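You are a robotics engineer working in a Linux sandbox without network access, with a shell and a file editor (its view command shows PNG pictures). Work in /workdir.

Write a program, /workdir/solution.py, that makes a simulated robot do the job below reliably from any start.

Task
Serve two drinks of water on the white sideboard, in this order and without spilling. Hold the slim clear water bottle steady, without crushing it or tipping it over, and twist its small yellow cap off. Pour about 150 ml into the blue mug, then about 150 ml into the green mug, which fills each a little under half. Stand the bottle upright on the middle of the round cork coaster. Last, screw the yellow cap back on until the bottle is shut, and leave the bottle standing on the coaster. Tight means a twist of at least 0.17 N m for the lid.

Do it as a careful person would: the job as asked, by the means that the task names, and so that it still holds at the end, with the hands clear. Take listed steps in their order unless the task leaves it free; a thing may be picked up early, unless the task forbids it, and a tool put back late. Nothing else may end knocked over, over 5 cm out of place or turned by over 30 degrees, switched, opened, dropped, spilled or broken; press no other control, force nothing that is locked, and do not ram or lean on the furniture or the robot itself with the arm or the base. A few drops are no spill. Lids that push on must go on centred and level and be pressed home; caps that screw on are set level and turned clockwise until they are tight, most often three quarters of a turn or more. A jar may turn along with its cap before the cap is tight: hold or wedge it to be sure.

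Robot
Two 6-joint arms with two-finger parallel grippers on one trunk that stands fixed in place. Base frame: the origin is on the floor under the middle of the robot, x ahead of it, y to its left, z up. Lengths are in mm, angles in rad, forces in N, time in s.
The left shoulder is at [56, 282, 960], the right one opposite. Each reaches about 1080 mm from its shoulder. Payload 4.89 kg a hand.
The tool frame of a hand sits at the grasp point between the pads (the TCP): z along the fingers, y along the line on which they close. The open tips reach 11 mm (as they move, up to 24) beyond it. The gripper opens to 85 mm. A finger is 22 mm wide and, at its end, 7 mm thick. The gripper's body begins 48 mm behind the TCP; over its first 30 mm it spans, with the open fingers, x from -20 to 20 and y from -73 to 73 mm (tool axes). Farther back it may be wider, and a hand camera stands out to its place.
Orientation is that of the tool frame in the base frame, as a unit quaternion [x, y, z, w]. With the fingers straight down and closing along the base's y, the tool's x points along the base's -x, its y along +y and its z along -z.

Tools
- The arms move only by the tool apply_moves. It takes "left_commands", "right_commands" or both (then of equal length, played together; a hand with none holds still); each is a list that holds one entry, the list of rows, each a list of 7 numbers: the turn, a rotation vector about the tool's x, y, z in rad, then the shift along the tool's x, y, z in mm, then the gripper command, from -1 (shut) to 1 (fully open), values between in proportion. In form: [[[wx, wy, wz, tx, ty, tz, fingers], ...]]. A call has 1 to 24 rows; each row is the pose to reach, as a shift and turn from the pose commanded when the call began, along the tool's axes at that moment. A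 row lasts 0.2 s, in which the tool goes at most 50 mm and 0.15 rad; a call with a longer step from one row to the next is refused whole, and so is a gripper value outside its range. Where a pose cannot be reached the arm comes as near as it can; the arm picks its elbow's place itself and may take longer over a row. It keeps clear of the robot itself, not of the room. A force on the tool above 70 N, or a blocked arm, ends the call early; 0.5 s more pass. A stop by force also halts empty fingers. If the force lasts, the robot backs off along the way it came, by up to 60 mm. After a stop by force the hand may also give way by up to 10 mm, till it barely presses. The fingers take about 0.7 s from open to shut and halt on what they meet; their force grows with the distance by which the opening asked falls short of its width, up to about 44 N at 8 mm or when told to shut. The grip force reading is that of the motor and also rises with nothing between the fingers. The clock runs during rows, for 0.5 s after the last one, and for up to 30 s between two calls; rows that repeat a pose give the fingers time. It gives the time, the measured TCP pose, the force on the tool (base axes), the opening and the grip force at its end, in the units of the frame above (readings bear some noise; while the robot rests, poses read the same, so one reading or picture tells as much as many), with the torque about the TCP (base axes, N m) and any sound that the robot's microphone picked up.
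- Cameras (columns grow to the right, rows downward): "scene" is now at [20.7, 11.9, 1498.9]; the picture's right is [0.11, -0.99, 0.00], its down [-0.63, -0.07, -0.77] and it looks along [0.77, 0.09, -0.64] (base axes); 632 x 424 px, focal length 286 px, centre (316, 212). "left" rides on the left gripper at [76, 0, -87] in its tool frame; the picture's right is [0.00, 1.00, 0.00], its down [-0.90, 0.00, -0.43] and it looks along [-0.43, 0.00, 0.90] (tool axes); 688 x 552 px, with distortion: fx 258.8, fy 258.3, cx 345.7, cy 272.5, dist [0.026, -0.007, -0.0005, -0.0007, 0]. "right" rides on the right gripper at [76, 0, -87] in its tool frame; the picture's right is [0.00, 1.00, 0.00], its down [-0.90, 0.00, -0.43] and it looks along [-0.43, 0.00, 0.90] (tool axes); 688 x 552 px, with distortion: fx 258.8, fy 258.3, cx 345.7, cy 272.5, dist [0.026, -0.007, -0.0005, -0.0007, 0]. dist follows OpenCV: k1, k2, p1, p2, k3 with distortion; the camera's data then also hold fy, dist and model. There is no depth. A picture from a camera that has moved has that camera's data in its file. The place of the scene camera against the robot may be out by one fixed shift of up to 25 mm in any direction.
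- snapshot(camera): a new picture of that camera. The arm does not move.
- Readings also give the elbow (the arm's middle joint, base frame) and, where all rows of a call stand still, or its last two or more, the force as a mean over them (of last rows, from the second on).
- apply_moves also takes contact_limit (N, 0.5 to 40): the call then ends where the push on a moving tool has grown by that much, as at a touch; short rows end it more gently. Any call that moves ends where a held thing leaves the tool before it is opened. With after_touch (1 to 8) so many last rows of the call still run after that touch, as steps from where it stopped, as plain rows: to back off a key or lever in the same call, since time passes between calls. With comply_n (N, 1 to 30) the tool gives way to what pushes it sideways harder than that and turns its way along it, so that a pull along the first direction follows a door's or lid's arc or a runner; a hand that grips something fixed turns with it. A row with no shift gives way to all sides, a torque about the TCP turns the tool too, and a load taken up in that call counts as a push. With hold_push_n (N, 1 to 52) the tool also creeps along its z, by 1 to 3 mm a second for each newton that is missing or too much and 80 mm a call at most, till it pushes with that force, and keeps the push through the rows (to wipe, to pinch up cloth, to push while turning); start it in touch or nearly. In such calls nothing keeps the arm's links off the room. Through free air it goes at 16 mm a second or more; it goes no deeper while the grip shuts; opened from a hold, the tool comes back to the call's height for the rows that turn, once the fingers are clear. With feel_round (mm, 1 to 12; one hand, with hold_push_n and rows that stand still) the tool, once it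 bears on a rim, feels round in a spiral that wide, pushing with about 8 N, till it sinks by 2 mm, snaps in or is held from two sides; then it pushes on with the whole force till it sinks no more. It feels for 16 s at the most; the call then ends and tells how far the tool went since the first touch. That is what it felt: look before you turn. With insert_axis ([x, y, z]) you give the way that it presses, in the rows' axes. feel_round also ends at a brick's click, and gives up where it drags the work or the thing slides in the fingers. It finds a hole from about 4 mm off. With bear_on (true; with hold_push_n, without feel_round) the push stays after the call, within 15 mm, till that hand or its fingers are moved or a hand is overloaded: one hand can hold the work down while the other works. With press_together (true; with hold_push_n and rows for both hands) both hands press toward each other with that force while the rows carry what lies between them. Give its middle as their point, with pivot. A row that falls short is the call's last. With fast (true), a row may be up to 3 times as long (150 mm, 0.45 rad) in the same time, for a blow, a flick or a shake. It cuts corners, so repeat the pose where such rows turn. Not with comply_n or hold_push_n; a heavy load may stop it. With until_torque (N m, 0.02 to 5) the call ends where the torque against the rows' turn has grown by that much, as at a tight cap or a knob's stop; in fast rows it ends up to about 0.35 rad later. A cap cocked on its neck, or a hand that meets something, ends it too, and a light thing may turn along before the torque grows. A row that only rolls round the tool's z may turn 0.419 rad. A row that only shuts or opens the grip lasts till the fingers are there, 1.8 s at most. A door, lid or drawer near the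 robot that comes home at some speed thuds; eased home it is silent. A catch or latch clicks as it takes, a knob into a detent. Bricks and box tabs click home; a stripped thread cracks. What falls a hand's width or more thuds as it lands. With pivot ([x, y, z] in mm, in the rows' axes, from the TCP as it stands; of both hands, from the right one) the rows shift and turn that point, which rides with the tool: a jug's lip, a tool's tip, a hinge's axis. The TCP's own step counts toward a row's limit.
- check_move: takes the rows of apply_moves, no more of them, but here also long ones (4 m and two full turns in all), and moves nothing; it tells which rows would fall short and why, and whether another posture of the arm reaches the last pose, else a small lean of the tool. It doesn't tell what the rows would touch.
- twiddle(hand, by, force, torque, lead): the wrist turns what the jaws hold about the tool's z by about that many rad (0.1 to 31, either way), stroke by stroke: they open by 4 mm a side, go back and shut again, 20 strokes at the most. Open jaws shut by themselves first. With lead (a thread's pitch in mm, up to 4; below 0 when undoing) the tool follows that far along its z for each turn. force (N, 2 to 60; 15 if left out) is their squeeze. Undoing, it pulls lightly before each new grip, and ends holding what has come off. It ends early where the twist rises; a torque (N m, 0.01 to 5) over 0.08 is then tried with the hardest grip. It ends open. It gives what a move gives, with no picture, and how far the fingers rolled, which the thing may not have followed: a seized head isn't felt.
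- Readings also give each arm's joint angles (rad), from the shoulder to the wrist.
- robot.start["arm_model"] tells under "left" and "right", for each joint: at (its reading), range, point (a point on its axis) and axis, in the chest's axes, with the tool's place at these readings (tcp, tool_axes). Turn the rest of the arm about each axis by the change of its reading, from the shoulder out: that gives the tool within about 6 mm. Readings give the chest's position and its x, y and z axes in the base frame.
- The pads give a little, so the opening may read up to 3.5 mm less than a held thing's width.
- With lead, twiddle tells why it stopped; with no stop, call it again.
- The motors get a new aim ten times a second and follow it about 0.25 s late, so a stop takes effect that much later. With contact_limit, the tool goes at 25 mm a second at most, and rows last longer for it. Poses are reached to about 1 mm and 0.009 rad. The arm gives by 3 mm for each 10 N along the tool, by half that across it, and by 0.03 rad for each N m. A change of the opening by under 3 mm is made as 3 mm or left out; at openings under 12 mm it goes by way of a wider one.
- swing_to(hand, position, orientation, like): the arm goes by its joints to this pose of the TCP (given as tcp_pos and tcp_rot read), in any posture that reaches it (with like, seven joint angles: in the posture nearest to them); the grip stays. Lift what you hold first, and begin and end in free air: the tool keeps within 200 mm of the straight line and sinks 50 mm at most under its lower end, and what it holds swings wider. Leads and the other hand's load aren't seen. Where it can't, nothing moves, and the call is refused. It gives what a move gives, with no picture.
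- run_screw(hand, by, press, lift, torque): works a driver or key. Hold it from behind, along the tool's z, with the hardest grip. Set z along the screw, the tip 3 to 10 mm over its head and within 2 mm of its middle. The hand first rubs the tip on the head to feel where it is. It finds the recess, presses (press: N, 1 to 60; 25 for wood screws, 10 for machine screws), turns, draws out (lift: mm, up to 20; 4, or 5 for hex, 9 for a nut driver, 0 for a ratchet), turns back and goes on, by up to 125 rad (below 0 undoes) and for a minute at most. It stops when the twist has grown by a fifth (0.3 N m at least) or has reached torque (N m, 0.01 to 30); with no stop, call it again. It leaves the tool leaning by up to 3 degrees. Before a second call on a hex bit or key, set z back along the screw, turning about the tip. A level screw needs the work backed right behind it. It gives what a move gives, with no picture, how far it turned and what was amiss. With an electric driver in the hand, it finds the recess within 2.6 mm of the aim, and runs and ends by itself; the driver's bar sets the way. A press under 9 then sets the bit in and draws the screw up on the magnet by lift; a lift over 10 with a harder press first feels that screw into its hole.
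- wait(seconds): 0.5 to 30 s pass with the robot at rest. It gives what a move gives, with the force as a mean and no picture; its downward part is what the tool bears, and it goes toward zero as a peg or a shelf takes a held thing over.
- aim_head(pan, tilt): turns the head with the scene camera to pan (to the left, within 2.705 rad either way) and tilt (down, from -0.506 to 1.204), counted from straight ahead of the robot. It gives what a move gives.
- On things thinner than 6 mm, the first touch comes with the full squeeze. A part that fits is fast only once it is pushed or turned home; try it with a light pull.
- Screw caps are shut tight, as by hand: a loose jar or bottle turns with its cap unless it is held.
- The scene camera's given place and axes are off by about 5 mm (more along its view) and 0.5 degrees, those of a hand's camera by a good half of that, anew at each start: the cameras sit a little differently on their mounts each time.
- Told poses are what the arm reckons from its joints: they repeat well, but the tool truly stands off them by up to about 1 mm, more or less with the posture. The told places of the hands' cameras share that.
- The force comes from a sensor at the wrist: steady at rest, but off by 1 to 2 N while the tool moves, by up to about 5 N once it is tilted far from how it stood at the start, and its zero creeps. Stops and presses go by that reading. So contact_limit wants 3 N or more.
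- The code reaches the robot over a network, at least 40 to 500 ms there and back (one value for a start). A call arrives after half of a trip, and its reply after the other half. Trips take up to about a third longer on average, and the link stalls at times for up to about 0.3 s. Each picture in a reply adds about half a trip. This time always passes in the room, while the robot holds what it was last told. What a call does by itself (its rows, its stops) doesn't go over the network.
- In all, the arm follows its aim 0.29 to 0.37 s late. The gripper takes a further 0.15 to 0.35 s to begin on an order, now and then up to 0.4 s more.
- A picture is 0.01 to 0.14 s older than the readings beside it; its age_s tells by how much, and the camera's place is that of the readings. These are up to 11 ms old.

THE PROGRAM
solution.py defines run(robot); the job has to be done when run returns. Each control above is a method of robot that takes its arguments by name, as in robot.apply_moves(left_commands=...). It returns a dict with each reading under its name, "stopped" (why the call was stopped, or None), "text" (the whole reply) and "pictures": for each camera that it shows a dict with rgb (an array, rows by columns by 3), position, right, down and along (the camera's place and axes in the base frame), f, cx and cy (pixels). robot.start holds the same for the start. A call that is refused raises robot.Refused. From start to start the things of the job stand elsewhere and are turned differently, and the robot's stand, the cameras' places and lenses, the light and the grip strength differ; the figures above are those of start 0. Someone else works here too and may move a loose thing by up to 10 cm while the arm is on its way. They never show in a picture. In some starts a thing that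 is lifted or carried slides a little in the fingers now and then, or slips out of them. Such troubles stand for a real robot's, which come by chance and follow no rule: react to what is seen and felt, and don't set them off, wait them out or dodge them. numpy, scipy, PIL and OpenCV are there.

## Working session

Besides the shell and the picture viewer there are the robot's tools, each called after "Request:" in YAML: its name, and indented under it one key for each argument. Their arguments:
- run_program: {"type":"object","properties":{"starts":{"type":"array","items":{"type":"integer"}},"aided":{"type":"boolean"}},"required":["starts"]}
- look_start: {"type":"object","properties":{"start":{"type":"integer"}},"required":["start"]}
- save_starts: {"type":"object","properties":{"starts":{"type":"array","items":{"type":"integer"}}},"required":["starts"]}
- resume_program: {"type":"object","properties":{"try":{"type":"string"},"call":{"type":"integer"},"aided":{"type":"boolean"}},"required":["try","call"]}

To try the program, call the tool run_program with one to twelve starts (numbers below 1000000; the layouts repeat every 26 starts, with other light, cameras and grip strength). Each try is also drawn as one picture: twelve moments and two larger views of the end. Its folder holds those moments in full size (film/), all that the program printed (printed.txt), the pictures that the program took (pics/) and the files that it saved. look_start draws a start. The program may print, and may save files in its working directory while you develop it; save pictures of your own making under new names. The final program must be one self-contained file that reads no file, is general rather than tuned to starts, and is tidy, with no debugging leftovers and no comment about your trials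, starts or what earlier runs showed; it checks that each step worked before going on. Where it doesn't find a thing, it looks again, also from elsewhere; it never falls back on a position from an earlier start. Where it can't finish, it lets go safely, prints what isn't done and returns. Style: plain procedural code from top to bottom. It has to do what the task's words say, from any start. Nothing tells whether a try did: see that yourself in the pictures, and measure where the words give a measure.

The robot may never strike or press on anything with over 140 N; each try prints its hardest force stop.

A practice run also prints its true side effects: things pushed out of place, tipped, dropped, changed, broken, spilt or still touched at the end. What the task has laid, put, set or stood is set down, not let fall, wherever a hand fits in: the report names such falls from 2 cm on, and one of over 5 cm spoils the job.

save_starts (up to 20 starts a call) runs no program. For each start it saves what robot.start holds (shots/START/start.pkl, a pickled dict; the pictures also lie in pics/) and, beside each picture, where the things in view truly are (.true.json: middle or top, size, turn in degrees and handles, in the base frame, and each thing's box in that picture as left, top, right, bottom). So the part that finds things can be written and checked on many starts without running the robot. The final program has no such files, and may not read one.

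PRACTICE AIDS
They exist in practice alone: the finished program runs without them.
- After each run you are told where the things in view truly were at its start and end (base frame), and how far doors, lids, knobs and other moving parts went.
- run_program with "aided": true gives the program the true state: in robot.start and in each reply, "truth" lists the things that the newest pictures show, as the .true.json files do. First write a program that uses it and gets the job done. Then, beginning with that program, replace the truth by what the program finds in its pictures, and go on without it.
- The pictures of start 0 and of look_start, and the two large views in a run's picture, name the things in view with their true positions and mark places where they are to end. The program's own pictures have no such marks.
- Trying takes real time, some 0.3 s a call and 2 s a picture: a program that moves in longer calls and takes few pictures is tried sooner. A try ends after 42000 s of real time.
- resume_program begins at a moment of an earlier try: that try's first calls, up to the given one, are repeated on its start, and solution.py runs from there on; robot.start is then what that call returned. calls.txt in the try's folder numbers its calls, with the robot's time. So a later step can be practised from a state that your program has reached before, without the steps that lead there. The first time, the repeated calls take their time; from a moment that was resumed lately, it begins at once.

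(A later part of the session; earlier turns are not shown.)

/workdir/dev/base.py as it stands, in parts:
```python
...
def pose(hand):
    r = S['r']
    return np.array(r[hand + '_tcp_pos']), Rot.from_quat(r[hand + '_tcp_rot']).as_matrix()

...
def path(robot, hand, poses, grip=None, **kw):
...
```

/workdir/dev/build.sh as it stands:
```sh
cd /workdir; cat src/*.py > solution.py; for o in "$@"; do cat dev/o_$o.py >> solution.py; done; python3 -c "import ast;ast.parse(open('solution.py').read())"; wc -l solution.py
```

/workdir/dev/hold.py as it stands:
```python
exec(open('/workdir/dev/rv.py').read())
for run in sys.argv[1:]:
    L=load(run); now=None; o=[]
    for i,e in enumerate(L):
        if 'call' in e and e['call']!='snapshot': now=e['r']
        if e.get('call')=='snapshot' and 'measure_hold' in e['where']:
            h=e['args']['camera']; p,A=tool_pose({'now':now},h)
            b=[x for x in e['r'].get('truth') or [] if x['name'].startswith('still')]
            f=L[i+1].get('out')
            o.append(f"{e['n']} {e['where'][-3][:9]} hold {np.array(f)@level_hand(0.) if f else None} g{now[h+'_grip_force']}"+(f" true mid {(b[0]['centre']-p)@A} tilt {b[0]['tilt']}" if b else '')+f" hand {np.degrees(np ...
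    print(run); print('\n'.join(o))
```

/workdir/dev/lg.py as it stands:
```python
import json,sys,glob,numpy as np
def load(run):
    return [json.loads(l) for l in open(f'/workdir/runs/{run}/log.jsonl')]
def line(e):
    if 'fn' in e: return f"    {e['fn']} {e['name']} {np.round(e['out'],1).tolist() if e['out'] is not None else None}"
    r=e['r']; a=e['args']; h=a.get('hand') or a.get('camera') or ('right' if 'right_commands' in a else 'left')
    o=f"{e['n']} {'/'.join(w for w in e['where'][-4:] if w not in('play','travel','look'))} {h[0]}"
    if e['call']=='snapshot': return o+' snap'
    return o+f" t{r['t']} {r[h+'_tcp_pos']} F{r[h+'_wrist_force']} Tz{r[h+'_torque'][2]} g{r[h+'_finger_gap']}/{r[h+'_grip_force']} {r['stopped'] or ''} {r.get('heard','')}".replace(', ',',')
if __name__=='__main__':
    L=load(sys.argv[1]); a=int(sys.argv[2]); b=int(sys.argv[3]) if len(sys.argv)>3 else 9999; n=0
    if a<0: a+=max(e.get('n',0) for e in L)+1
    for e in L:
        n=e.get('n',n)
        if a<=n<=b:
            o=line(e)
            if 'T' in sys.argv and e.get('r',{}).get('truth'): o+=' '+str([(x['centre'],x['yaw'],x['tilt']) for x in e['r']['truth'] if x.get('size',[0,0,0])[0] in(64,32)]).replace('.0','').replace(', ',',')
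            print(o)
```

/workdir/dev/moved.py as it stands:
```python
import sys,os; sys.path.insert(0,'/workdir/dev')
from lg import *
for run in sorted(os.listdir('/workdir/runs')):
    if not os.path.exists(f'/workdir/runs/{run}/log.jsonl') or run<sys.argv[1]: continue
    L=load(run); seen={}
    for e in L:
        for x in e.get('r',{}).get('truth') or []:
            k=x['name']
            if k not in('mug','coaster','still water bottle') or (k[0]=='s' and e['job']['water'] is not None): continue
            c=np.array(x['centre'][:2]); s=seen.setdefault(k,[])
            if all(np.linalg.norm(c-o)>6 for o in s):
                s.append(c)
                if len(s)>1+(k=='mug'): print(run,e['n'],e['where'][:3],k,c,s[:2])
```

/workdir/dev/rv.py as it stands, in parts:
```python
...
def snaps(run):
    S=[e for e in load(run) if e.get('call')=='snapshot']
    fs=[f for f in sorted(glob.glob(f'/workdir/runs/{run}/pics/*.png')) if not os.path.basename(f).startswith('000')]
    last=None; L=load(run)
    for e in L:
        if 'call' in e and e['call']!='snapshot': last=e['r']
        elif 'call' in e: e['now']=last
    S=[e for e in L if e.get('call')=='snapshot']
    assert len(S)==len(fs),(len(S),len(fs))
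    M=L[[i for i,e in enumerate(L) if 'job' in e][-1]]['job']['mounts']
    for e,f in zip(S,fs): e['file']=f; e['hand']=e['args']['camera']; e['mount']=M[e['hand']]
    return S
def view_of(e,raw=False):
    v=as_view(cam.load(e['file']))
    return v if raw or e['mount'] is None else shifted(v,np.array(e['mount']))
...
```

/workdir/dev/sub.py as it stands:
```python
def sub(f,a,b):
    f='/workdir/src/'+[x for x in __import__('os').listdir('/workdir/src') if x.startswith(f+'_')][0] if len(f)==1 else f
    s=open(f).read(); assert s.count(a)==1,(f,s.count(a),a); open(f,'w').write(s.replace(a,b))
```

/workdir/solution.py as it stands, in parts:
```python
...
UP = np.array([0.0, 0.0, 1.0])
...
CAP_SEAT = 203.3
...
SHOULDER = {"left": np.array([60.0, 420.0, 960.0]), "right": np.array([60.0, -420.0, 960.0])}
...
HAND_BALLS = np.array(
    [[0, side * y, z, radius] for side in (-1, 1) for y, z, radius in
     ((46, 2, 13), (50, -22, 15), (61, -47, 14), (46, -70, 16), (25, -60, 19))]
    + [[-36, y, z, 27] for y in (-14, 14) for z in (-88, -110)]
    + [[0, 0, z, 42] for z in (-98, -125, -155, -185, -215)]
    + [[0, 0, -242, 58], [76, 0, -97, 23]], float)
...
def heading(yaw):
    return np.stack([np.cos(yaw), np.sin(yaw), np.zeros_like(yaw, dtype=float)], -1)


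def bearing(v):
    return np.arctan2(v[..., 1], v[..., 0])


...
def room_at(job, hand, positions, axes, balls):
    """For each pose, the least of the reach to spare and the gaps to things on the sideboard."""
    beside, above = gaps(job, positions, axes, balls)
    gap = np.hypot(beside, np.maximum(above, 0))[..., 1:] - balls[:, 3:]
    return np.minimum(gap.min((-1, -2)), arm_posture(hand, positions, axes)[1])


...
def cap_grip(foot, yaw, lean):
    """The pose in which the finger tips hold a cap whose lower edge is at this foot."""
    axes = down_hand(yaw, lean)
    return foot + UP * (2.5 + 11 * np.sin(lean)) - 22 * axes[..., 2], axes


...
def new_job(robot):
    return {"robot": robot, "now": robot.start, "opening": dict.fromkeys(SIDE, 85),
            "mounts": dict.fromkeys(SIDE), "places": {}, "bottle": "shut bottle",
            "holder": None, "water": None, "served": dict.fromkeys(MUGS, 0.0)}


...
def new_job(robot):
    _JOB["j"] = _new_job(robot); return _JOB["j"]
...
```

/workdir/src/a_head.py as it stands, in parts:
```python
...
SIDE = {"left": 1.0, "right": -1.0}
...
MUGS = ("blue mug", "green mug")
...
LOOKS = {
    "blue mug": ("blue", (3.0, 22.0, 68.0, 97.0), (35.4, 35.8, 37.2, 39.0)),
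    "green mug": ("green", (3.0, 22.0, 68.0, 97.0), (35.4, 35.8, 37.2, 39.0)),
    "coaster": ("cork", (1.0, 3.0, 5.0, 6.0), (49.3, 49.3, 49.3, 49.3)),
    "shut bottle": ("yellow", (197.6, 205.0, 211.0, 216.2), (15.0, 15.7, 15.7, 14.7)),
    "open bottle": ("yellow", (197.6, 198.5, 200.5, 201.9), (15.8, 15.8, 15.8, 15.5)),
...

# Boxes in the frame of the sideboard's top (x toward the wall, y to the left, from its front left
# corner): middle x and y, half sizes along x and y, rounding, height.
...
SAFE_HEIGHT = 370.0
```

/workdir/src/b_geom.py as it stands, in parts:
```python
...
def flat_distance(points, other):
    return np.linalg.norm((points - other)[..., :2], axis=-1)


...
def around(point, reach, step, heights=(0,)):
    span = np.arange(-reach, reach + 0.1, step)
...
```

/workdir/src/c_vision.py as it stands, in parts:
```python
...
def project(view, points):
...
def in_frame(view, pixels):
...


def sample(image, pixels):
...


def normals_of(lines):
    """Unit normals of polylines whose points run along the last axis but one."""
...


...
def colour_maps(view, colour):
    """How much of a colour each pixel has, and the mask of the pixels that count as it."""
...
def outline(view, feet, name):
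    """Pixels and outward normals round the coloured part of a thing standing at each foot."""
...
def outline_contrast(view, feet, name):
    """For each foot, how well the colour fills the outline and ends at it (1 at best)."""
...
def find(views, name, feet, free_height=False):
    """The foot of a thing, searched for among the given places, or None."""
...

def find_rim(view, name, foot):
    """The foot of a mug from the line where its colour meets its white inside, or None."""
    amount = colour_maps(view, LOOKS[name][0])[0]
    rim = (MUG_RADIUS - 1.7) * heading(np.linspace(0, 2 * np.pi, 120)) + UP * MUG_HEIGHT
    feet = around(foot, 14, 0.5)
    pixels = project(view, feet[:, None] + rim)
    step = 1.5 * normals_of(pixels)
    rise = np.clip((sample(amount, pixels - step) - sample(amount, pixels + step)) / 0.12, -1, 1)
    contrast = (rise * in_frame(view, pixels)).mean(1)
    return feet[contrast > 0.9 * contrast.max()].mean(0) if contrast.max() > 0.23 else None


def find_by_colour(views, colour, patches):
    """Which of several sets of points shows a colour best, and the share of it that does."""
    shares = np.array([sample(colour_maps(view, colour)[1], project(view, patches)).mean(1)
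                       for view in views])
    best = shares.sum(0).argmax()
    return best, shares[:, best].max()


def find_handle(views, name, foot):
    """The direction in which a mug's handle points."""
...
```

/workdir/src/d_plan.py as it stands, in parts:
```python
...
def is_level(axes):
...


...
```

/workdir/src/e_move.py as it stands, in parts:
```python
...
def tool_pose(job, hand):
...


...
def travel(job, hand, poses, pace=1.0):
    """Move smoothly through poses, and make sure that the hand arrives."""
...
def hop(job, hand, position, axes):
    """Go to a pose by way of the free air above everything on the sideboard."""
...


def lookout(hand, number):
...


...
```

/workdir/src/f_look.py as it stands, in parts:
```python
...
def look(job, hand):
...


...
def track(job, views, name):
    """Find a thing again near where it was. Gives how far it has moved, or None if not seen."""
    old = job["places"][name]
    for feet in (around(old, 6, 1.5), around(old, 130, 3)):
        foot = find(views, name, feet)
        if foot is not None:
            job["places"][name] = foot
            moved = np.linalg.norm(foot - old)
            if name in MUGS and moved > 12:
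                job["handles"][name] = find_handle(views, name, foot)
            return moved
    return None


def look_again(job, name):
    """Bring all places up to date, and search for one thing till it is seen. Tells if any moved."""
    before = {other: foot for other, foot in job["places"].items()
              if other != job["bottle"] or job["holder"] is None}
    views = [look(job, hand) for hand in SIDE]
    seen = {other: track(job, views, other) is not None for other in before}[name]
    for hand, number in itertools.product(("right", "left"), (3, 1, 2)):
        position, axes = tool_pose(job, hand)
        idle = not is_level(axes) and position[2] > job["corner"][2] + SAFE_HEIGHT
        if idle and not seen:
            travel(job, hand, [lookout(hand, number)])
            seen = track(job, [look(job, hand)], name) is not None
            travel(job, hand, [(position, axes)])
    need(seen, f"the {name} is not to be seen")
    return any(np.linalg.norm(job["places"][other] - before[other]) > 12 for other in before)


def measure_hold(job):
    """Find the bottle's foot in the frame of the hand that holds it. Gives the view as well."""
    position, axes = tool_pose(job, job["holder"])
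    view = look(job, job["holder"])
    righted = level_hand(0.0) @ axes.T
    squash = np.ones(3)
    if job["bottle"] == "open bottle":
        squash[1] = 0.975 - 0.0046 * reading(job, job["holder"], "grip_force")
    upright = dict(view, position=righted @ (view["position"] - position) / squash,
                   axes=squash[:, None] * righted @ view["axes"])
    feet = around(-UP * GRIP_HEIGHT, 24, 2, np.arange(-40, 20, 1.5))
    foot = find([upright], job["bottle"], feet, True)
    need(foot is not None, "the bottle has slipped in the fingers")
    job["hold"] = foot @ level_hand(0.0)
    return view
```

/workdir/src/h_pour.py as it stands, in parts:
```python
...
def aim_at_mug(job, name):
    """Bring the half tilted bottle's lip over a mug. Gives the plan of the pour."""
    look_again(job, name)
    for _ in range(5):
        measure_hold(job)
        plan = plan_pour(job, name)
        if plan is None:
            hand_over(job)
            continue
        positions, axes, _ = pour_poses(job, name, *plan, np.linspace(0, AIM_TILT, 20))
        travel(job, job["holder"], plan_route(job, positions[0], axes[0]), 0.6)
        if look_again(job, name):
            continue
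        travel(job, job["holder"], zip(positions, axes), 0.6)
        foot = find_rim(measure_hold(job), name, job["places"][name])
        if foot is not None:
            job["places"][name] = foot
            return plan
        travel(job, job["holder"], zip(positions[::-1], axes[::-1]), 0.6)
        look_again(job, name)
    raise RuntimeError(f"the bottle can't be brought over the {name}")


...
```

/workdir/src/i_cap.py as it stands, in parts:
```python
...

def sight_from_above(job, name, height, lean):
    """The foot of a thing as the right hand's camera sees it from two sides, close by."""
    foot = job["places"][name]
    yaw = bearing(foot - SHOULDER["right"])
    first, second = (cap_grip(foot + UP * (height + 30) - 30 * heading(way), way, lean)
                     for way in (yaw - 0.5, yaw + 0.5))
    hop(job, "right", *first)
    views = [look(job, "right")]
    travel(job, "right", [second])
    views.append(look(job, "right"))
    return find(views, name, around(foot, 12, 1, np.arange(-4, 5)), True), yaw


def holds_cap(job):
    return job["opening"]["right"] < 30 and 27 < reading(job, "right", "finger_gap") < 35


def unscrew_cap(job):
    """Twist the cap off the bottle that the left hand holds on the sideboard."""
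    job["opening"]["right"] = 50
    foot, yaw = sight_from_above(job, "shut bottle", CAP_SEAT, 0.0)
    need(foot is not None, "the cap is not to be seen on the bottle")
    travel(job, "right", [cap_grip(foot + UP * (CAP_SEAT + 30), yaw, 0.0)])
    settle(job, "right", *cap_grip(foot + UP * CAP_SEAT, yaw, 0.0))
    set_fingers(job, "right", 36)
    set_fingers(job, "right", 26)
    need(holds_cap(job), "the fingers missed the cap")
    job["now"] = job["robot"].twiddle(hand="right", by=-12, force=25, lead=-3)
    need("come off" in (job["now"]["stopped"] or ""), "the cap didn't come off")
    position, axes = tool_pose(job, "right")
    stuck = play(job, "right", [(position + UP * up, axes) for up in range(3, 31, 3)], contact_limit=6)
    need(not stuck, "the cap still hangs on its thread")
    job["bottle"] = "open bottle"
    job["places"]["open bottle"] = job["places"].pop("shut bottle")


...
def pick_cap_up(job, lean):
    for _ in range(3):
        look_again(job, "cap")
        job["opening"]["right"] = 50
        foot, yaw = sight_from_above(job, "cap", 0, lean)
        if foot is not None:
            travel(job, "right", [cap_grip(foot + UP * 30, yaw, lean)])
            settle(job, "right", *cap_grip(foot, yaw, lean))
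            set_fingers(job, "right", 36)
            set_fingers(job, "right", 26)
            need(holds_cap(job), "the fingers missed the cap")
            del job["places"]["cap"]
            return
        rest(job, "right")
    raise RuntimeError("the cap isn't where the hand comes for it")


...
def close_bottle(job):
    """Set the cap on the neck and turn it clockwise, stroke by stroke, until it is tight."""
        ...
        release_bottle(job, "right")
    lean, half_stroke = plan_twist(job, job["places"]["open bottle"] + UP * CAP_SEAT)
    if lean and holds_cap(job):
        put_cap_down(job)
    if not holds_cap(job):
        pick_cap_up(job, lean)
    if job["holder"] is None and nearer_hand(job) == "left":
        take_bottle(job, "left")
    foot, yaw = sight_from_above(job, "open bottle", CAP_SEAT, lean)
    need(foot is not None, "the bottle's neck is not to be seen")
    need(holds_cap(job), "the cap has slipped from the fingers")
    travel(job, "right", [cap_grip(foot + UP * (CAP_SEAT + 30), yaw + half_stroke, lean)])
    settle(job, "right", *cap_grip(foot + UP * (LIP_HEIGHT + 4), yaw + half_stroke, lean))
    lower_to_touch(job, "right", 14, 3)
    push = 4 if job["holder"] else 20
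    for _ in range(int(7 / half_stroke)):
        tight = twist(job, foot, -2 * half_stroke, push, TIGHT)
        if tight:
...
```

```bash
cd /workdir && cat > dev/resume.py <<'E'
# usage: resume.py RUN N 'code' [overlays]: builds solution.py that takes the job as it was at call N+1 of RUN and runs code
import sys,os,subprocess; sys.path.insert(0,'/workdir/dev')
from lg import load
run,n,code=sys.argv[1],int(sys.argv[2]),sys.argv[3]
L=[e for e in load(run) if 'job' in e]; j=([e for e in L if e['n']==n+1] or L[-1:])[0]['job']
open('/workdir/dev/o_res.py','w').write(f'''

def run(robot):
    job = new_job(robot)
    job.update({j!r})
    for k in ("corner", "board axes", "hold"):
        if k in job: job[k] = np.array(job[k])
    for k in ("places", "handles", "mounts"):
        job[k] = {{a: None if b is None else np.array(b) for a, b in job[k].items()}}
    robot.n = {n}
'''+''.join('    '+l+'\n' for l in code.split('\\n')))
subprocess.run(['sh','/workdir/dev/build.sh',*(sys.argv[4:] or ['dry']),'res','log'])
E
cat > /tmp/e.py <<'E'
import sys; sys.path.insert(0,'dev')
from sub import sub
sub('i','''    first, second = (cap_grip(foot + UP * (height + 30) - 30 * heading(way), way, lean)
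                     for way in (yaw - 0.5, yaw + 0.5))
''','''    first, second = zip(*perches(foot + UP * height, lean))
''')
sub('d','''def room_over_cap(job, foot, lean=0.0, half_stroke=np.pi):
    yaws = bearing(foot - SHOULDER["right"]) + np.linspace(-half_stroke, half_stroke, 9)
    return room_at(job, "right", *cap_grip(foot + UP * 10, yaws, lean), HAND_BALLS).min()
''','''def perches(foot, lean):
    """Two poses from which the right hand's camera sees a place past whatever the hand holds."""
    positions, axes = cap_grip(foot, bearing(foot - SHOULDER["right"]) + np.array([-0.5, 0.5]), lean)
    return positions - axes @ [15, 0, 55], axes


def room_over_cap(job, foot, lean=0.0, half_stroke=np.pi):
    yaws = bearing(foot - SHOULDER["right"]) + np.linspace(-half_stroke, half_stroke, 9)
    return min(room_at(job, "right", *poses, HAND_BALLS).min()
               for poses in (cap_grip(foot + UP * 10, yaws, lean), perches(foot, lean)))
''')
sub('d','''        if min(room_over_cap(job, foot + UP * rise, lean, half_stroke) for rise in (-10, 30)) > 6:''','''        if room_over_cap(job, foot, lean, half_stroke) > 10:''')
sub('i','''room_over_cap(job, foot + UP * (CAP_SEAT + 30))))''','''room_over_cap(job, foot + UP * CAP_SEAT)))''')
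E
python3 /tmp/e.py; python3 dev/resume.py 013_start26 129 'close_bottle(job)'
```

```text
1216 solution.py
```

Request:
resume_program:
  try: "013_start26"
  call: 129
  aided: true

```text
start 26: the program ran to its end; ended at 239 s after 4 calls; force stops 0; side effects: water is still touched; water/cap is still touched; picture: runs/014_start26/film.png
truly, at the start (base frame, mm): still water bottle middle [723.0, 71.0, 931.0], turned 88.0 degrees; mug middle [912.0, 233.0, 872.0], turned -156.0 degrees; mug middle [925.0, -143.0, 872.0], turned 79.0 degrees; coaster middle [751.0, -55.0, 828.0], turned -15.0 degrees; lid middle [723.0, 71.0, 1035.0], turned 88.0 degrees
truly, at the end (base frame, mm): still water bottle middle [751.0, -54.0, 937.0], turned 79.0 degrees; mug middle [912.0, 233.0, 872.0], turned -156.0 degrees; mug middle [925.0, -143.0, 872.0], turned 79.0 degrees; coaster middle [751.0, -55.0, 828.0], turned -15.0 degrees; lid middle [755.0, -38.0, 1094.0], turned -73.0 degrees; spray bottle middle [982.0, 11.0, 959.0], turned -85.0 degrees; spray bottle trigger middle [979.0, 48.0, 1050.0], turned to -0.0 degrees (shut 0.0, open 20.0); lid middle [1077.0, -161.0, 932.0], turned -80.0 degrees; tea tin middle [1077.0, -161.0, 881.0], turned -80.0 degrees
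truly, parts that move: spray bottle trigger turns from 0 (shut) to 20 (open) degrees: -0 at the start, -0 to -0 on the way, -0 at the end; top sideboard drawer slides from 0 (shut) to 338 (open) mm: 0 at the start, 0 to 0 on the way, 0 at the end
FAIL RuntimeError("the bottle's neck is not to be seen") ['close_bottle', 'need']
```

```bash
cd /workdir && ls runs/014_start26/pics | tail -4; tail -3 runs/014_start26/calls.txt; sed -i "s/    assert len(S)==len(fs),(len(S),len(fs))/    fs=fs[-len(S):]/" dev/rv.py; cat > dev/x10.py <<'E'
exec(open('/workdir/dev/rv.py').read())
ims=[]
for e in snaps(sys.argv[1]):
    if 'close_bottle' not in e['where'] or 'sight_from_above' not in e['where']: continue
    v=view_of(e); b=[x for x in e['r']['truth'] if x['name'].startswith('still')][0]; t=np.array(b['centre'])-UP*106.5
    px=outline(v,t[None],'open bottle')[0][0]; c=px.mean(0).astype(int); x0,y0=c[0]-60,c[1]-45
    im=np.clip(np.array(Image.open(e['file']).convert('RGB'))[y0:y0+160,x0:x0+120]*1.5,0,255).astype(np.uint8)
    im=cv2.resize(im,None,fx=3,fy=3,interpolation=cv2.INTER_CUBIC)
    for q in px: cv2.circle(im,(int((q[0]-x0)*3),int((q[1]-y0)*3)),1,(255,0,0),-1)
    a=colour_maps(v,'yellow'); m=np.dstack([a[0],a[0],a[1]*.5])[y0:y0+160,x0:x0+120]
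    ims+=[im,cv2.resize(np.clip(m*255,0,255).astype(np.uint8),None,fx=3,fy=3,interpolation=cv2.INTER_NEAREST)]
    print(outline_contrast(v,around(t,5,1),'open bottle').max())
Image.fromarray(np.hstack(ims[:4])).save('/tmp/m.png')
E
python3 dev/x10.py 014_start26 | head
```

```text
160_right.json
160_right.png
162_right.json
162_right.png
131 235.4 s snapshot
132 238.3 s apply_moves
133 238.5 s snapshot
0.29436981678009033
0.4959089159965515
```

View /tmp/m.png

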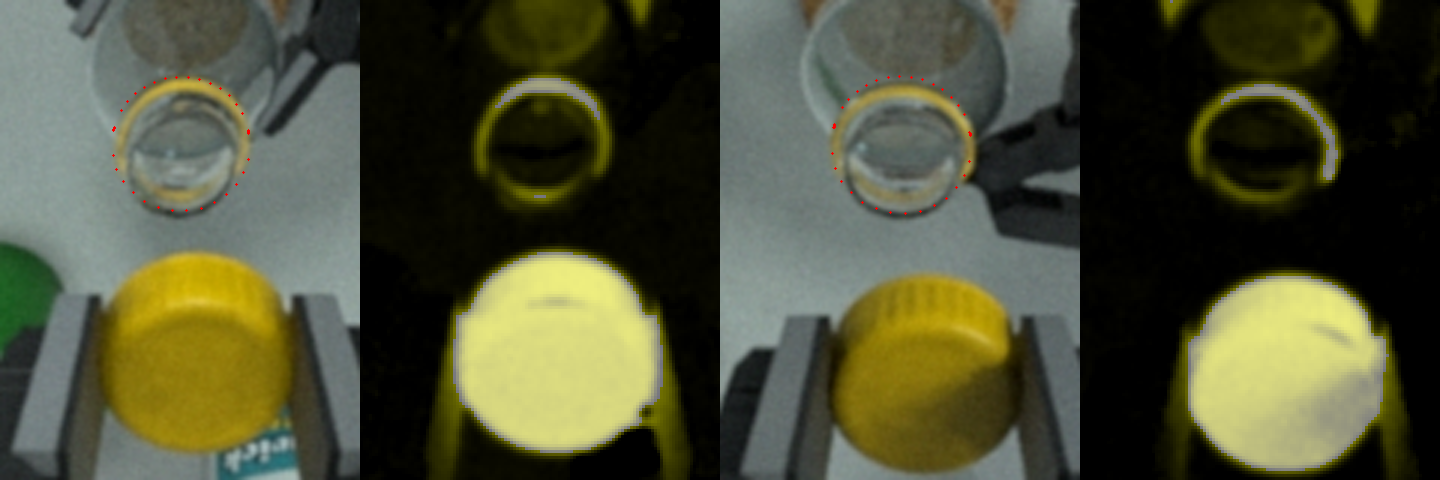

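```bash
cd /workdir && cat > /tmp/e.py <<'E'
import sys; sys.path.insert(0,'dev')
from sub import sub
s=open('src/c_vision.py').read()
a=s.index('def find_rim'); b=s.index('def find_by_colour')
s=s[:a]+'''def find_rim(views, name, foot):
    """The foot of a thing from the thin coloured line round its top, seen close by, or None."""
    radius, height, side = RIMS[name]
    feet = around(foot, 14, 0.5)
    contrast = np.zeros(len(feet))
    for view in views:
        amount = colour_maps(view, LOOKS[name][0])[0]
        spokes = radius * heading(bearing(view["position"] - foot) + np.linspace(-2, 2, 80))
        pixels = project(view, feet[:, None] + spokes + UP * height)
        step = 1.5 * side * normals_of(pixels)
        rise = sample(amount, pixels - step) - sample(amount, pixels + step)
        contrast += (np.tanh(rise / 0.2) * in_frame(view, pixels)).mean(1) / len(views)
    return feet[contrast > 0.9 * contrast.max()].mean(0) if contrast.max() > 0.25 else None


'''+s[b:]
open('src/c_vision.py','w').write(s)
sub('a','''# Boxes in the frame''','''# Circles at which that colour ends: radius, height, and whether it lies outside (1) or inside (-1).
RIMS = {"blue mug": (37.3, 95, 1), "green mug": (37.3, 95, 1), "open bottle": (15.3, 198.5, -1)}

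# Boxes in the frame''')
sub('h','find_rim(measure_hold(job), name','find_rim([measure_hold(job)], name')
sub('d','''def perches(foot, lean):
    """Two poses from which the right hand's camera sees a place past whatever the hand holds."""
    positions, axes = cap_grip(foot, bearing(foot - SHOULDER["right"]) + np.array([-0.5, 0.5]), lean)
''','''def perch(foot, yaw, lean):
    """The pose from which a hand's camera sees a place past whatever the hand holds."""
    positions, axes = cap_grip(foot, yaw, lean)
''')
sub('d','perches(foot, lean)))','perch(foot, yaws, lean)))')
s=open('src/i_cap.py').read()
a=s.index('def sight_from_above'); b=s.index('def holds_cap')
s=s[:a]+'''def views_from_above(job, place, lean, half_turn):
    """Two close views of a place, from either side. Also gives the hand's yaw between them."""
    yaw = bearing(place - SHOULDER["right"])
    poses = list(zip(*perch(place, yaw + np.linspace(-half_turn, half_turn, 13), lean)))
    hop(job, "right", *poses[0])
    views = [look(job, "right")]
    travel(job, "right", poses)
    return views + [look(job, "right")], yaw


'''+s[b:]
open('src/i_cap.py','w').write(s)
sub('i','''    foot, yaw = sight_from_above(job, "shut bottle", CAP_SEAT, 0.0)
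''','''    foot = job["places"]["shut bottle"]
    views, yaw = views_from_above(job, foot + UP * CAP_SEAT, 0.0, 1.5)
    foot = find(views, "shut bottle", around(foot, 12, 1, np.arange(-4, 5)), True)
''')
sub('i','''        foot, yaw = sight_from_above(job, "cap", 0, lean)
''','''        views, yaw = views_from_above(job, job["places"]["cap"], lean, 0.5)
        foot = find(views, "cap", around(job["places"]["cap"], 12, 1, np.arange(-4, 5)), True)
''')
sub('i','''    foot, yaw = sight_from_above(job, "open bottle", CAP_SEAT, lean)
''','''    foot = job["places"]["open bottle"]
    views, yaw = views_from_above(job, foot + UP * CAP_SEAT, lean, half_stroke)
    foot = find_rim(views, "open bottle", foot)
''')
E
python3 /tmp/e.py; python3 - <<'E' | head -20
exec(open('/workdir/dev/rv.py').read())
for run,name,v,g,t,f in pickle.load(open('dev/rims.pkl','rb')):
    p=find_rim([v],name,g); print(None if p is None else p-t, sum(find_rim([v],name,g+35*heading(a)) is not None for a in np.arange(0,6.28,.8)))
S=snaps('014_start26'); print(find_rim([view_of(e) for e in S],'open bottle',np.array([747,-51,830.5])))
E
python3 dev/resume.py 013_start26 121 'job["holder"]="left"\ngrip_afresh(job)\nclose_bottle(job)'
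```

```text
[-3.9  1.7  5.1] 0
[-0.8  0.9 -1.8] 0
[-2.8  0.9  2.6] 0
[-1.5  2.2  0.2] 0
[-0.4  3.7  0.2] 0
[-0.3  1.7  0.2] 0
[-1.7  0.9 -0.7] 0
[-1.9  0.7 -0.5] 0
[750.4 -53.5 830.5]
1227 solution.py
```

Request:
resume_program:
  try: "013_start26"
  call: 121
  aided: true

```text
start 26: the program ran to its end; ended at 297 s after 35 calls; force stops 0; side effects: none; picture: runs/015_start26/film.png
truly, at the start (base frame, mm): still water bottle middle [723.0, 71.0, 931.0], turned 88.0 degrees; mug middle [912.0, 233.0, 872.0], turned -156.0 degrees; mug middle [925.0, -143.0, 872.0], turned 79.0 degrees; coaster middle [751.0, -55.0, 828.0], turned -15.0 degrees; lid middle [723.0, 71.0, 1035.0], turned 88.0 degrees
truly, at the end (base frame, mm): still water bottle middle [750.0, -54.0, 937.0], turned 76.0 degrees; mug middle [912.0, 233.0, 872.0], turned -156.0 degrees; mug middle [925.0, -143.0, 872.0], turned 79.0 degrees; coaster middle [751.0, -55.0, 828.0], turned -15.0 degrees; lid middle [750.0, -54.0, 1041.0], turned 76.0 degrees
truly, parts that move: spray bottle trigger turns from 0 (shut) to 20 (open) degrees: -0 at the start, -0 to -0 on the way, -0 at the end; top sideboard drawer slides from 0 (shut) to 338 (open) mm: 0 at the start, 0 to 0 on the way, 0 at the end
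```

```bash
cd /workdir && python3 dev/lg.py 015_start26 134 150 T | cut -c1-420 | sed 's/; the commanded pose[^[]*//'
```

```text
134 close_bottle/views_from_above r t246.0 [747.4,-39.5,1112.6] F[0.7,-0.1,0.1] Tz-0.03 g31.2/20.6   [([751,-54,937],78,0),([747,-40,1094],-24,1)]
135 close_bottle/views_from_above r t247.2 [745.1,-39.2,1112.7] F[-0.1,0.1,-0.4] Tz0.0 g31.2/20.3   [([751,-54,937],78,0),([745,-39,1095],-16,1)]
136 close_bottle/views_from_above r snap [([751,-54,937],78,0),([745,-39,1095],-16,1)]
137 close_bottle r t249.1 [750.9,-54.0,1087.1] F[-0.1,-0.1,0.0] Tz0.01 g31.2/20.0   [([751,-54,937],78,0),([751,-54,1069],-16,1)]
138 close_bottle/settle r t250.5 [750.6,-54.2,1072.2] F[-0.2,-0.3,-0.3] Tz0.0 g31.2/20.3   [([751,-54,937],78,0),([751,-54,1054],-16,1)]
139 close_bottle/settle r t251.9 [750.7,-54.0,1070.9] F[0.2,-0.2,-0.2] Tz-0.01 g31.2/20.0   [([751,-54,937],78,0),([751,-54,1053],-16,1)]
140 close_bottle/lower_to_touch r t256.4 [750.7,-53.5,1061.7] F[-0.3,-0.2,0.5] Tz-0.02 g31.2/19.9 stopped in row 19 (right hand): the force on the tool changed by as much as was asked[([751,-54,937],77,0),([751,-54,1044],-16,0)]
141 close_bottle/twist r t262.0 [751.4,-54.1,1059.8] F[-1.4,-0.2,2.6] Tz0.02 g31.2/20.1   [([751,-54,937],77,0),([751,-54,1042],172,0)]
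142 close_bottle r t263.5 [751.3,-54.2,1059.8] F[-1.8,0.2,3.0] Tz0.01 g31.2/20.4   [([751,-54,937],77,0),([751,-54,1042],172,0)]
143 close_bottle/set_fingers r t265.3 [751.7,-53.9,1058.6] F[-0.3,-0.6,-0.5] Tz0.01 g42.3/0.0   [([751,-54,937],77,0),([751,-54,1042],172,0)]
144 close_bottle r t270.9 [750.2,-54.3,1058.3] F[0.0,-0.6,-0.3] Tz-0.02 g42.3/0.1   [([751,-54,937],77,0),([751,-54,1042],172,0)]
145 close_bottle r t272.1 [750.0,-53.0,1058.7] F[-0.5,-0.6,-0.6] Tz-0.01 g42.3/0.2   [([751,-54,937],77,0),([751,-54,1042],172,0)]
146 close_bottle/set_fingers r t274.2 [750.4,-53.0,1058.7] F[0.9,-0.1,-0.6] Tz0.02 g31.2/19.2   [([751,-54,937],77,0),([751,-54,1042],172,0)]
147 close_bottle/twist r t277.9 [751.2,-53.7,1057.8] F[0.4,0.8,-0.3] Tz-0.32 g31.2/19.3 stopped in row 15 (right hand): the torque grew by the amount asked[([750,-54,937],77,0),([750,-54,1041],77,0)]
148 close_bottle/clear_hands/set_fingers r t279.8 [751.3,-53.7,1057.8] F[-0.2,0.2,-1.2] Tz-0.02 g49.5/0.1   [([750,-54,937],76,0),([750,-54,1041],76,0)]
149 close_bottle/clear_hands r t281.4 [751.3,-53.8,1082.7] F[-0.3,-0.2,-0.3] Tz-0.03 g49.5/0.1   [([750,-54,937],76,0),([750,-54,1041],76,0)]
150 rest/hop r t284.4 [579.5,-269.7,1239.5] F[1.0,0.8,0.3] Tz-0.08 g85.2/0.0   [([750,-54,937],76,0),([750,-54,1041],76,0)]
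```

```bash
cd /workdir && cat > /tmp/e.py <<'E'
import sys; sys.path.insert(0,'dev')
from sub import sub
s=open('src/f_look.py').read()
a=s.index('def look_again'); b=s.index('def measure_hold')
s=s[:a]+'''def look_again(job, wanted=None):
    """Bring all places up to date, and tell whether any has changed.

    If the wanted thing isn't in view, the idle hands look for it from elsewhere.
    """
    before = {name: foot for name, foot in job["places"].items()
              if name != job["bottle"] or job["holder"] is None}
    views = [look(job, hand) for hand in SIDE]
    job["hidden"] = [name for name in before if not track(job, views, name)]
    for hand, number in itertools.product(("right", "left"), (3, 1, 2)):
        position, axes = tool_pose(job, hand)
        idle = not is_level(axes) and position[2] > job["corner"][2] + SAFE_HEIGHT
        if idle and wanted in job["hidden"]:
            travel(job, hand, [lookout(hand, number)])
            if track(job, [look(job, hand)], wanted):
                job["hidden"].remove(wanted)
            travel(job, hand, [(position, axes)])
    return any(flat_distance(job["places"][name], before[name]) > 12 for name in before)


'''+s[b:]
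open('src/f_look.py','w').write(s)
sub('f','''Gives how far it has moved, or None if not seen."""''','''Tells whether it was seen."""''')
sub('f','''            moved = np.linalg.norm(foot - old)
            if name in MUGS and moved > 12:
                job["handles"][name] = find_handle(views, name, foot)
            return moved
    return None''','''            if name in MUGS and flat_distance(foot, old) > 12:
                job["handles"][name] = find_handle(views, name, foot)
            return True
    return False''')
sub('h','''        if look_again(job, name):
            continue''','''        if look_again(job):
            continue''')
E
python3 /tmp/e.py; sh dev/build.sh dry log
```

```text
1216 solution.py
```

Request:
run_program:
  starts: [58,69,64,75,77,53,54,56]
  aided: true

```text
start 58: the program ran to its end; ended at 321 s after 179 calls; force stops 0; side effects: none; picture: runs/016_start58/film.png
truly, at the start (base frame, mm): still water bottle middle [966.0, 192.0, 932.0], turned 92.0 degrees; mug middle [1045.0, 42.0, 873.0], turned -31.0 degrees; mug middle [768.0, -333.0, 873.0], turned -11.0 degrees; coaster middle [891.0, -117.0, 828.0], turned 82.0 degrees
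truly, at the end (base frame, mm): still water bottle middle [888.0, -119.0, 938.0], turned 71.0 degrees; mug middle [1045.0, 42.0, 873.0], turned -31.0 degrees; mug middle [768.0, -333.0, 873.0], turned -11.0 degrees; coaster middle [891.0, -117.0, 828.0], turned 82.0 degrees; lid middle [888.0, -119.0, 1041.0], turned 17.0 degrees
truly, parts that move: spray bottle trigger turns from 0 (shut) to 20 (open) degrees: -0 at the start, -0 to -0 on the way, -0 at the end; top sideboard drawer slides from 0 (shut) to 338 (open) mm: 0 at the start, 0 to 0 on the way, 0 at the end

start 69: the program ran to its end; ended at 309 s after 168 calls; force stops 0; side effects: none; picture: runs/016_start69/film.png
truly, at the start (base frame, mm): still water bottle middle [685.0, 441.0, 930.0], turned -127.0 degrees; mug middle [803.0, 301.0, 871.0], turned -168.0 degrees; mug middle [790.0, 140.0, 871.0], turned -131.0 degrees; coaster middle [868.0, -11.0, 826.0], turned 13.0 degrees; lid middle [685.0, 441.0, 1033.0], turned -127.0 degrees
truly, at the end (base frame, mm): still water bottle middle [871.0, -12.0, 936.0], turned -156.0 degrees; mug middle [803.0, 301.0, 871.0], turned -168.0 degrees; mug middle [790.0, 140.0, 871.0], turned -131.0 degrees; coaster middle [868.0, -11.0, 826.0], turned 13.0 degrees; lid middle [871.0, -12.0, 1039.0], turned 131.0 degrees; spray bottle trigger middle [962.0, 173.0, 1048.0], turned to -0.0 degrees (shut 0.0, open 20.0)
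truly, parts that move: spray bottle trigger turns from 0 (shut) to 20 (open) degrees: -0 at the start, -0 to -0 on the way, -0 at the end; top sideboard drawer slides from 0 (shut) to 338 (open) mm: 0 at the start, 0 to 0 on the way, 0 at the end

start 64: the program ran to its end; ended at 285 s after 147 calls; force stops 0; side effects: water is still touched; picture: runs/016_start64/film.png
truly, at the start (base frame, mm): still water bottle middle [930.0, 0.0, 928.0], turned 83.0 degrees; mug middle [798.0, -79.0, 869.0], turned 177.0 degrees; mug middle [766.0, -243.0, 869.0], turned 33.0 degrees; coaster middle [643.0, -565.0, 824.0], turned 141.0 degrees
truly, at the end (base frame, mm): still water bottle middle [651.0, -336.0, 928.0], turned 83.0 degrees; mug middle [798.0, -79.0, 869.0], turned 177.0 degrees; mug middle [766.0, -243.0, 869.0], turned 33.0 degrees; coaster middle [643.0, -565.0, 824.0], turned 141.0 degrees; lid middle [898.0, -415.0, 929.0], turned -91.0 degrees; tea tin middle [898.0, -415.0, 878.0], turned -91.0 degrees; lid middle [639.0, -84.0, 828.0], turned -83.0 degrees; spray bottle middle [913.0, -186.0, 956.0], turned -96.0 degrees; teapot middle [833.0, -628.0, 881.0], turned -96.0 degrees; spray bottle trigger middle [917.0, -149.0, 1047.0], turned to -0.0 degrees (shut 0.0, open 20.0); teapot lid middle [833.0, -632.0, 950.0], turned -96.0 degrees; top sideboard drawer middle [688.0, -543.0, 646.0], slid to 0.0 (shut 0.0, open 338.0); sugar bowl middle [678.0, -702.0, 854.0], turned -6.0 degrees
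truly, parts that move: spray bottle trigger turns from 0 (shut) to 20 (open) degrees: -0 at the start, -0 to -0 on the way, -0 at the end; top sideboard drawer slides from 0 (shut) to 338 (open) mm: 0 at the start, 0 to 0 on the way, 0 at the end; left sideboard door turns from 0 (shut) to 108 (open) degrees: 0 at the start, 0 to 0 on the way, 0 at the end
FAIL RuntimeError('there is no clear way for the bottle') ['stand_on_coaster', 'stand_bottle', 'plan_route', 'need']

start 75: the program ran to its end; ended at 267 s after 153 calls; force stops 0; side effects: none; picture: runs/016_start75/film.png
truly, at the start (base frame, mm): still water bottle middle [733.0, 276.0, 929.0], turned 165.0 degrees; mug middle [809.0, 70.0, 870.0], turned 34.0 degrees; mug middle [808.0, -81.0, 870.0], turned 80.0 degrees; coaster middle [837.0, -390.0, 826.0], turned -143.0 degrees; lid middle [733.0, 276.0, 1033.0], turned 165.0 degrees
truly, at the end (base frame, mm): still water bottle middle [745.0, -193.0, 929.0], turned -178.0 degrees; mug middle [809.0, 70.0, 870.0], turned 34.0 degrees; mug middle [808.0, -81.0, 870.0], turned 80.0 degrees; coaster middle [837.0, -390.0, 826.0], turned -143.0 degrees; lid middle [684.0, 17.0, 829.0], turned -35.0 degrees; spray bottle trigger middle [971.0, -15.0, 1048.0], turned to -0.0 degrees (shut 0.0, open 20.0); spray bottle middle [971.0, -52.0, 958.0], turned -90.0 degrees; lid middle [1043.0, -232.0, 930.0], turned -85.0 degrees; tea tin middle [1043.0, -232.0, 879.0], turned -85.0 degrees; teapot lid middle [1001.0, -456.0, 952.0], turned -90.0 degrees; sugar bowl lid middle [855.0, -541.0, 860.0], turned 0.0 degrees; sugar bowl middle [855.0, -541.0, 855.0], turned 0.0 degrees; teapot middle [1001.0, -452.0, 882.0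], turned -90.0 degrees
truly, parts that move: spray bottle trigger turns from 0 (shut) to 20 (open) degrees: -0 at the start, -0 to -0 on the way, -0 at the end; top sideboard drawer slides from 0 (shut) to 338 (open) mm: 0 at the start, 0 to 0 on the way, 0 at the end; left sideboard door turns from 0 (shut) to 108 (open) degrees: 0 at the start, 0 to 0 on the way, 0 at the end
FAIL RuntimeError("the bottle isn't where the hand comes for it") ['stand_on_coaster', 'hand_over', 'take_bottle', 'reach_round_bottle']

start 77: the program ran to its end; ended at 241 s after 108 calls; force stops 0; side effects: water/cap is still touched; picture: runs/016_start77/film.png
truly, at the start (base frame, mm): still water bottle middle [967.0, 196.0, 927.0], turned -160.0 degrees; mug middle [698.0, -29.0, 868.0], turned 8.0 degrees; mug middle [843.0, -323.0, 868.0], turned 72.0 degrees; coaster middle [689.0, -356.0, 823.0], turned 140.0 degrees
truly, at the end (base frame, mm): still water bottle middle [675.0, -194.0, 927.0], turned -165.0 degrees; mug middle [698.0, -29.0, 868.0], turned 8.0 degrees; mug middle [843.0, -323.0, 868.0], turned 72.0 degrees; coaster middle [689.0, -356.0, 823.0], turned 140.0 degrees; lid middle [588.0, -268.0, 1223.0], turned 36.0 degrees
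truly, parts that move: spray bottle trigger turns from 0 (shut) to 20 (open) degrees: -0 at the start, -0 to -0 on the way, -0 at the end; top sideboard drawer slides from 0 (shut) to 338 (open) mm: 0 at the start, 0 to 0 on the way, 0 at the end
FAIL RuntimeError('there is no free spot on the sideboard') ['pour', 'aim_at_mug', 'hand_over', 'put_cap_down', '_g', 'free_spot', 'need']

start 53: the program ran to its end; ended at 71 s after 48 calls; force stops 0; side effects: water is still touched; picture: runs/016_start53/film.png
truly, at the start (base frame, mm): still water bottle middle [603.0, 347.0, 928.0], turned 160.0 degrees; mug middle [639.0, 191.0, 869.0], turned 35.0 degrees; mug middle [818.0, 80.0, 869.0], turned -125.0 degrees; coaster middle [685.0, -148.0, 825.0], turned -13.0 degrees; lid middle [603.0, 347.0, 1032.0], turned 160.0 degrees
truly, at the end (base frame, mm): still water bottle middle [603.0, 347.0, 928.0], turned 160.0 degrees; mug middle [639.0, 191.0, 869.0], turned 35.0 degrees; mug middle [818.0, 80.0, 869.0], turned -125.0 degrees; coaster middle [685.0, -148.0, 825.0], turned -13.0 degrees; lid middle [603.0, 348.0, 1032.0], turned 160.0 degrees; spray bottle trigger middle [931.0, 94.0, 1047.0], turned to -0.0 degrees (shut 0.0, open 20.0); spray bottle middle [935.0, 57.0, 957.0], turned -83.0 degrees
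truly, parts that move: spray bottle trigger turns from 0 (shut) to 20 (open) degrees: -0 at the start, -0 to -0 on the way, -0 at the end
FAIL RuntimeError('the bottle has slipped in the fingers') ['open_bottle', 'take_bottle', 'grip_bottle', 'measure_hold', 'need']

start 54: the program ran to its end; ended at 268 s after 147 calls; force stops 0; side effects: none; picture: runs/016_start54/film.png
truly, at the start (base frame, mm): still water bottle middle [903.0, 265.0, 932.0], turned -147.0 degrees; mug middle [1020.0, 174.0, 873.0], turned -68.0 degrees; mug middle [771.0, -20.0, 873.0], turned -31.0 degrees; coaster middle [839.0, -270.0, 828.0], turned -100.0 degrees; lid middle [903.0, 265.0, 1035.0], turned -147.0 degrees
truly, at the end (base frame, mm): still water bottle middle [842.0, -272.0, 938.0], turned -174.0 degrees; mug middle [1020.0, 174.0, 873.0], turned -68.0 degrees; mug middle [771.0, -20.0, 873.0], turned -31.0 degrees; coaster middle [839.0, -270.0, 828.0], turned -100.0 degrees; lid middle [842.0, -272.0, 1041.0], turned -142.0 degrees
truly, parts that move: spray bottle trigger turns from 0 (shut) to 20 (open) degrees: -0 at the start, -0 to -0 on the way, -0 at the end; top sideboard drawer slides from 0 (shut) to 338 (open) mm: 0 at the start, 0 to 0 on the way, 0 at the end

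start 56: the program ran to its end; ended at 300 s after 144 calls; force stops 0; side effects: none; picture: runs/016_start56/film.png
truly, at the start (base frame, mm): still water bottle middle [687.0, 302.0, 930.0], turned -112.0 degrees; mug middle [863.0, 37.0, 871.0], turned -144.0 degrees; mug middle [951.0, 237.0, 871.0], turned 83.0 degrees; coaster middle [797.0, -117.0, 827.0], turned 143.0 degrees; lid middle [687.0, 302.0, 1034.0], turned -112.0 degrees
truly, at the end (base frame, mm): still water bottle middle [796.0, -118.0, 936.0], turned -141.0 degrees; mug middle [863.0, 37.0, 871.0], turned -144.0 degrees; mug middle [951.0, 237.0, 871.0], turned 83.0 degrees; coaster middle [797.0, -117.0, 827.0], turned 143.0 degrees; lid middle [796.0, -118.0, 1040.0], turned -142.0 degrees
truly, parts that move: spray bottle trigger turns from 0 (shut) to 20 (open) degrees: -0 at the start, -0 to -0 on the way, -0 at the end; top sideboard drawer slides from 0 (shut) to 338 (open) mm: 0 at the start, 0 to 0 on the way, 0 at the end
```

```bash
cd /workdir; python3 dev/moved.py 016 | head; cat > dev/tw.sh <<'E'
for r in "$@"; do echo $r; python3 /workdir/dev/lg.py $r 0 999 T | grep -E "plan_twist|close_bottle/(twist|lower)|/twist" | sed 's/; the commanded pose[^[]*//; s/stopped in row//; s/(right hand): the//; s/close_bottle.//; s/ by the amount asked//; s/on the tool changed by as much as was asked//' | cut -c1-200; done
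E
sh dev/tw.sh 016_start58 016_start69 016_start54 016_start56 | head -40
```

```text
016_start58
    plan_twist [] [0.3, 0.7]
154 lower_to_touch r t266.8 [884.9,-124.4,1064.0] F[0.5,-0.4,0.3] Tz-0.01 g31.4/24.2  24  force [([888,-119,938],72,0),([888,-118,1044],-77,0)]
155 twist r t269.7 [881.5,-116.1,1063.2] F[1.5,-1.4,3.4] Tz0.04 g31.4/24.6   [([888,-118,938],71,0),([888,-118,1043],-157,0)]
160 twist r t281.2 [881.4,-116.0,1060.1] F[1.4,-1.3,3.2] Tz0.05 g31.4/24.0   [([888,-118,938],71,0),([888,-118,1042],123,0)]
165 twist r t292.1 [881.2,-116.5,1057.8] F[1.2,0.0,2.7] Tz0.05 g31.4/24.8   [([888,-119,938],71,0),([888,-118,1041],43,0)]
170 twist r t301.8 [881.2,-123.0,1056.2] F[1.0,-0.4,0.7] Tz-0.29 g31.1/24.6  5  torque grew[([888,-118,938],72,0),([888,-118,1041],18,0)]
016_start69
    plan_twist [] [0.4, 0.6]
143 lower_to_touch r t253.7 [866.1,-19.5,1062.1] F[-0.9,-0.4,0.8] Tz-0.05 g31.7/25.4  24  force [([871,-12,936],-155,0),([870,-12,1042],43,0)]
144 twist r t256.4 [861.3,-11.2,1061.5] F[1.9,1.1,4.2] Tz0.01 g31.7/26.2   [([871,-12,936],-155,0),([870,-13,1041],-26,0)]
149 twist r t267.8 [860.9,-11.0,1058.1] F[1.0,0.0,2.5] Tz0.04 g31.7/25.9   [([871,-12,936],-155,0),([871,-12,1041],-95,0)]
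154 twist r t279.4 [860.7,-11.1,1054.4] F[0.8,0.8,4.0] Tz0.05 g31.1/26.1   [([871,-12,936],-155,0),([871,-13,1040],-163,0)]
159 twist r t290.5 [860.2,-10.9,1050.7] F[0.5,-0.5,-0.6] Tz0.1 g31.1/26.3  10  torque grew[([871,-12,936],-156,0),([871,-12,1039],131,0)]
016_start54
    plan_twist [] [0.0, 1.5]
131 lower_to_touch r t229.3 [842.2,-271.7,1063.1] F[0.5,0.5,0.1] Tz0.02 g30.7/20.4  21  force [([843,-272,938],-174,0),([843,-272,1044],124,0)]
132 twist r t234.8 [843.4,-272.5,1061.2] F[-2.5,-0.7,3.3] Tz0.01 g30.7/20.3   [([843,-272,938],-174,0),([843,-272,1042],-48,0)]
138 twist r t249.9 [843.3,-272.4,1060.0] F[1.1,0.2,0.2] Tz-0.31 g31.6/23.5  14  torque grew[([842,-272,938],-173,0),([842,-272,1041],-141,0)]
016_start56
    plan_twist [] [0.0, 1.5]
128 lower_to_touch r t257.4 [795.4,-118.8,1061.0] F[0.4,0.0,0.9] Tz0.01 g31.6/25.7  23  force [([796,-118,936],-140,0),([795,-118,1043],123,0)]
129 twist r t263.1 [795.2,-118.5,1059.1] F[0.9,0.0,3.0] Tz0.04 g31.6/25.4   [([795,-118,936],-141,0),([795,-118,1041],-49,0)]
135 twist r t279.4 [794.9,-118.9,1056.8] F[0.5,0.2,0.8] Tz-0.28 g31.2/24.2  14  torque grew[([796,-118,936],-140,0),([796,-118,1040],-141,0)]
```

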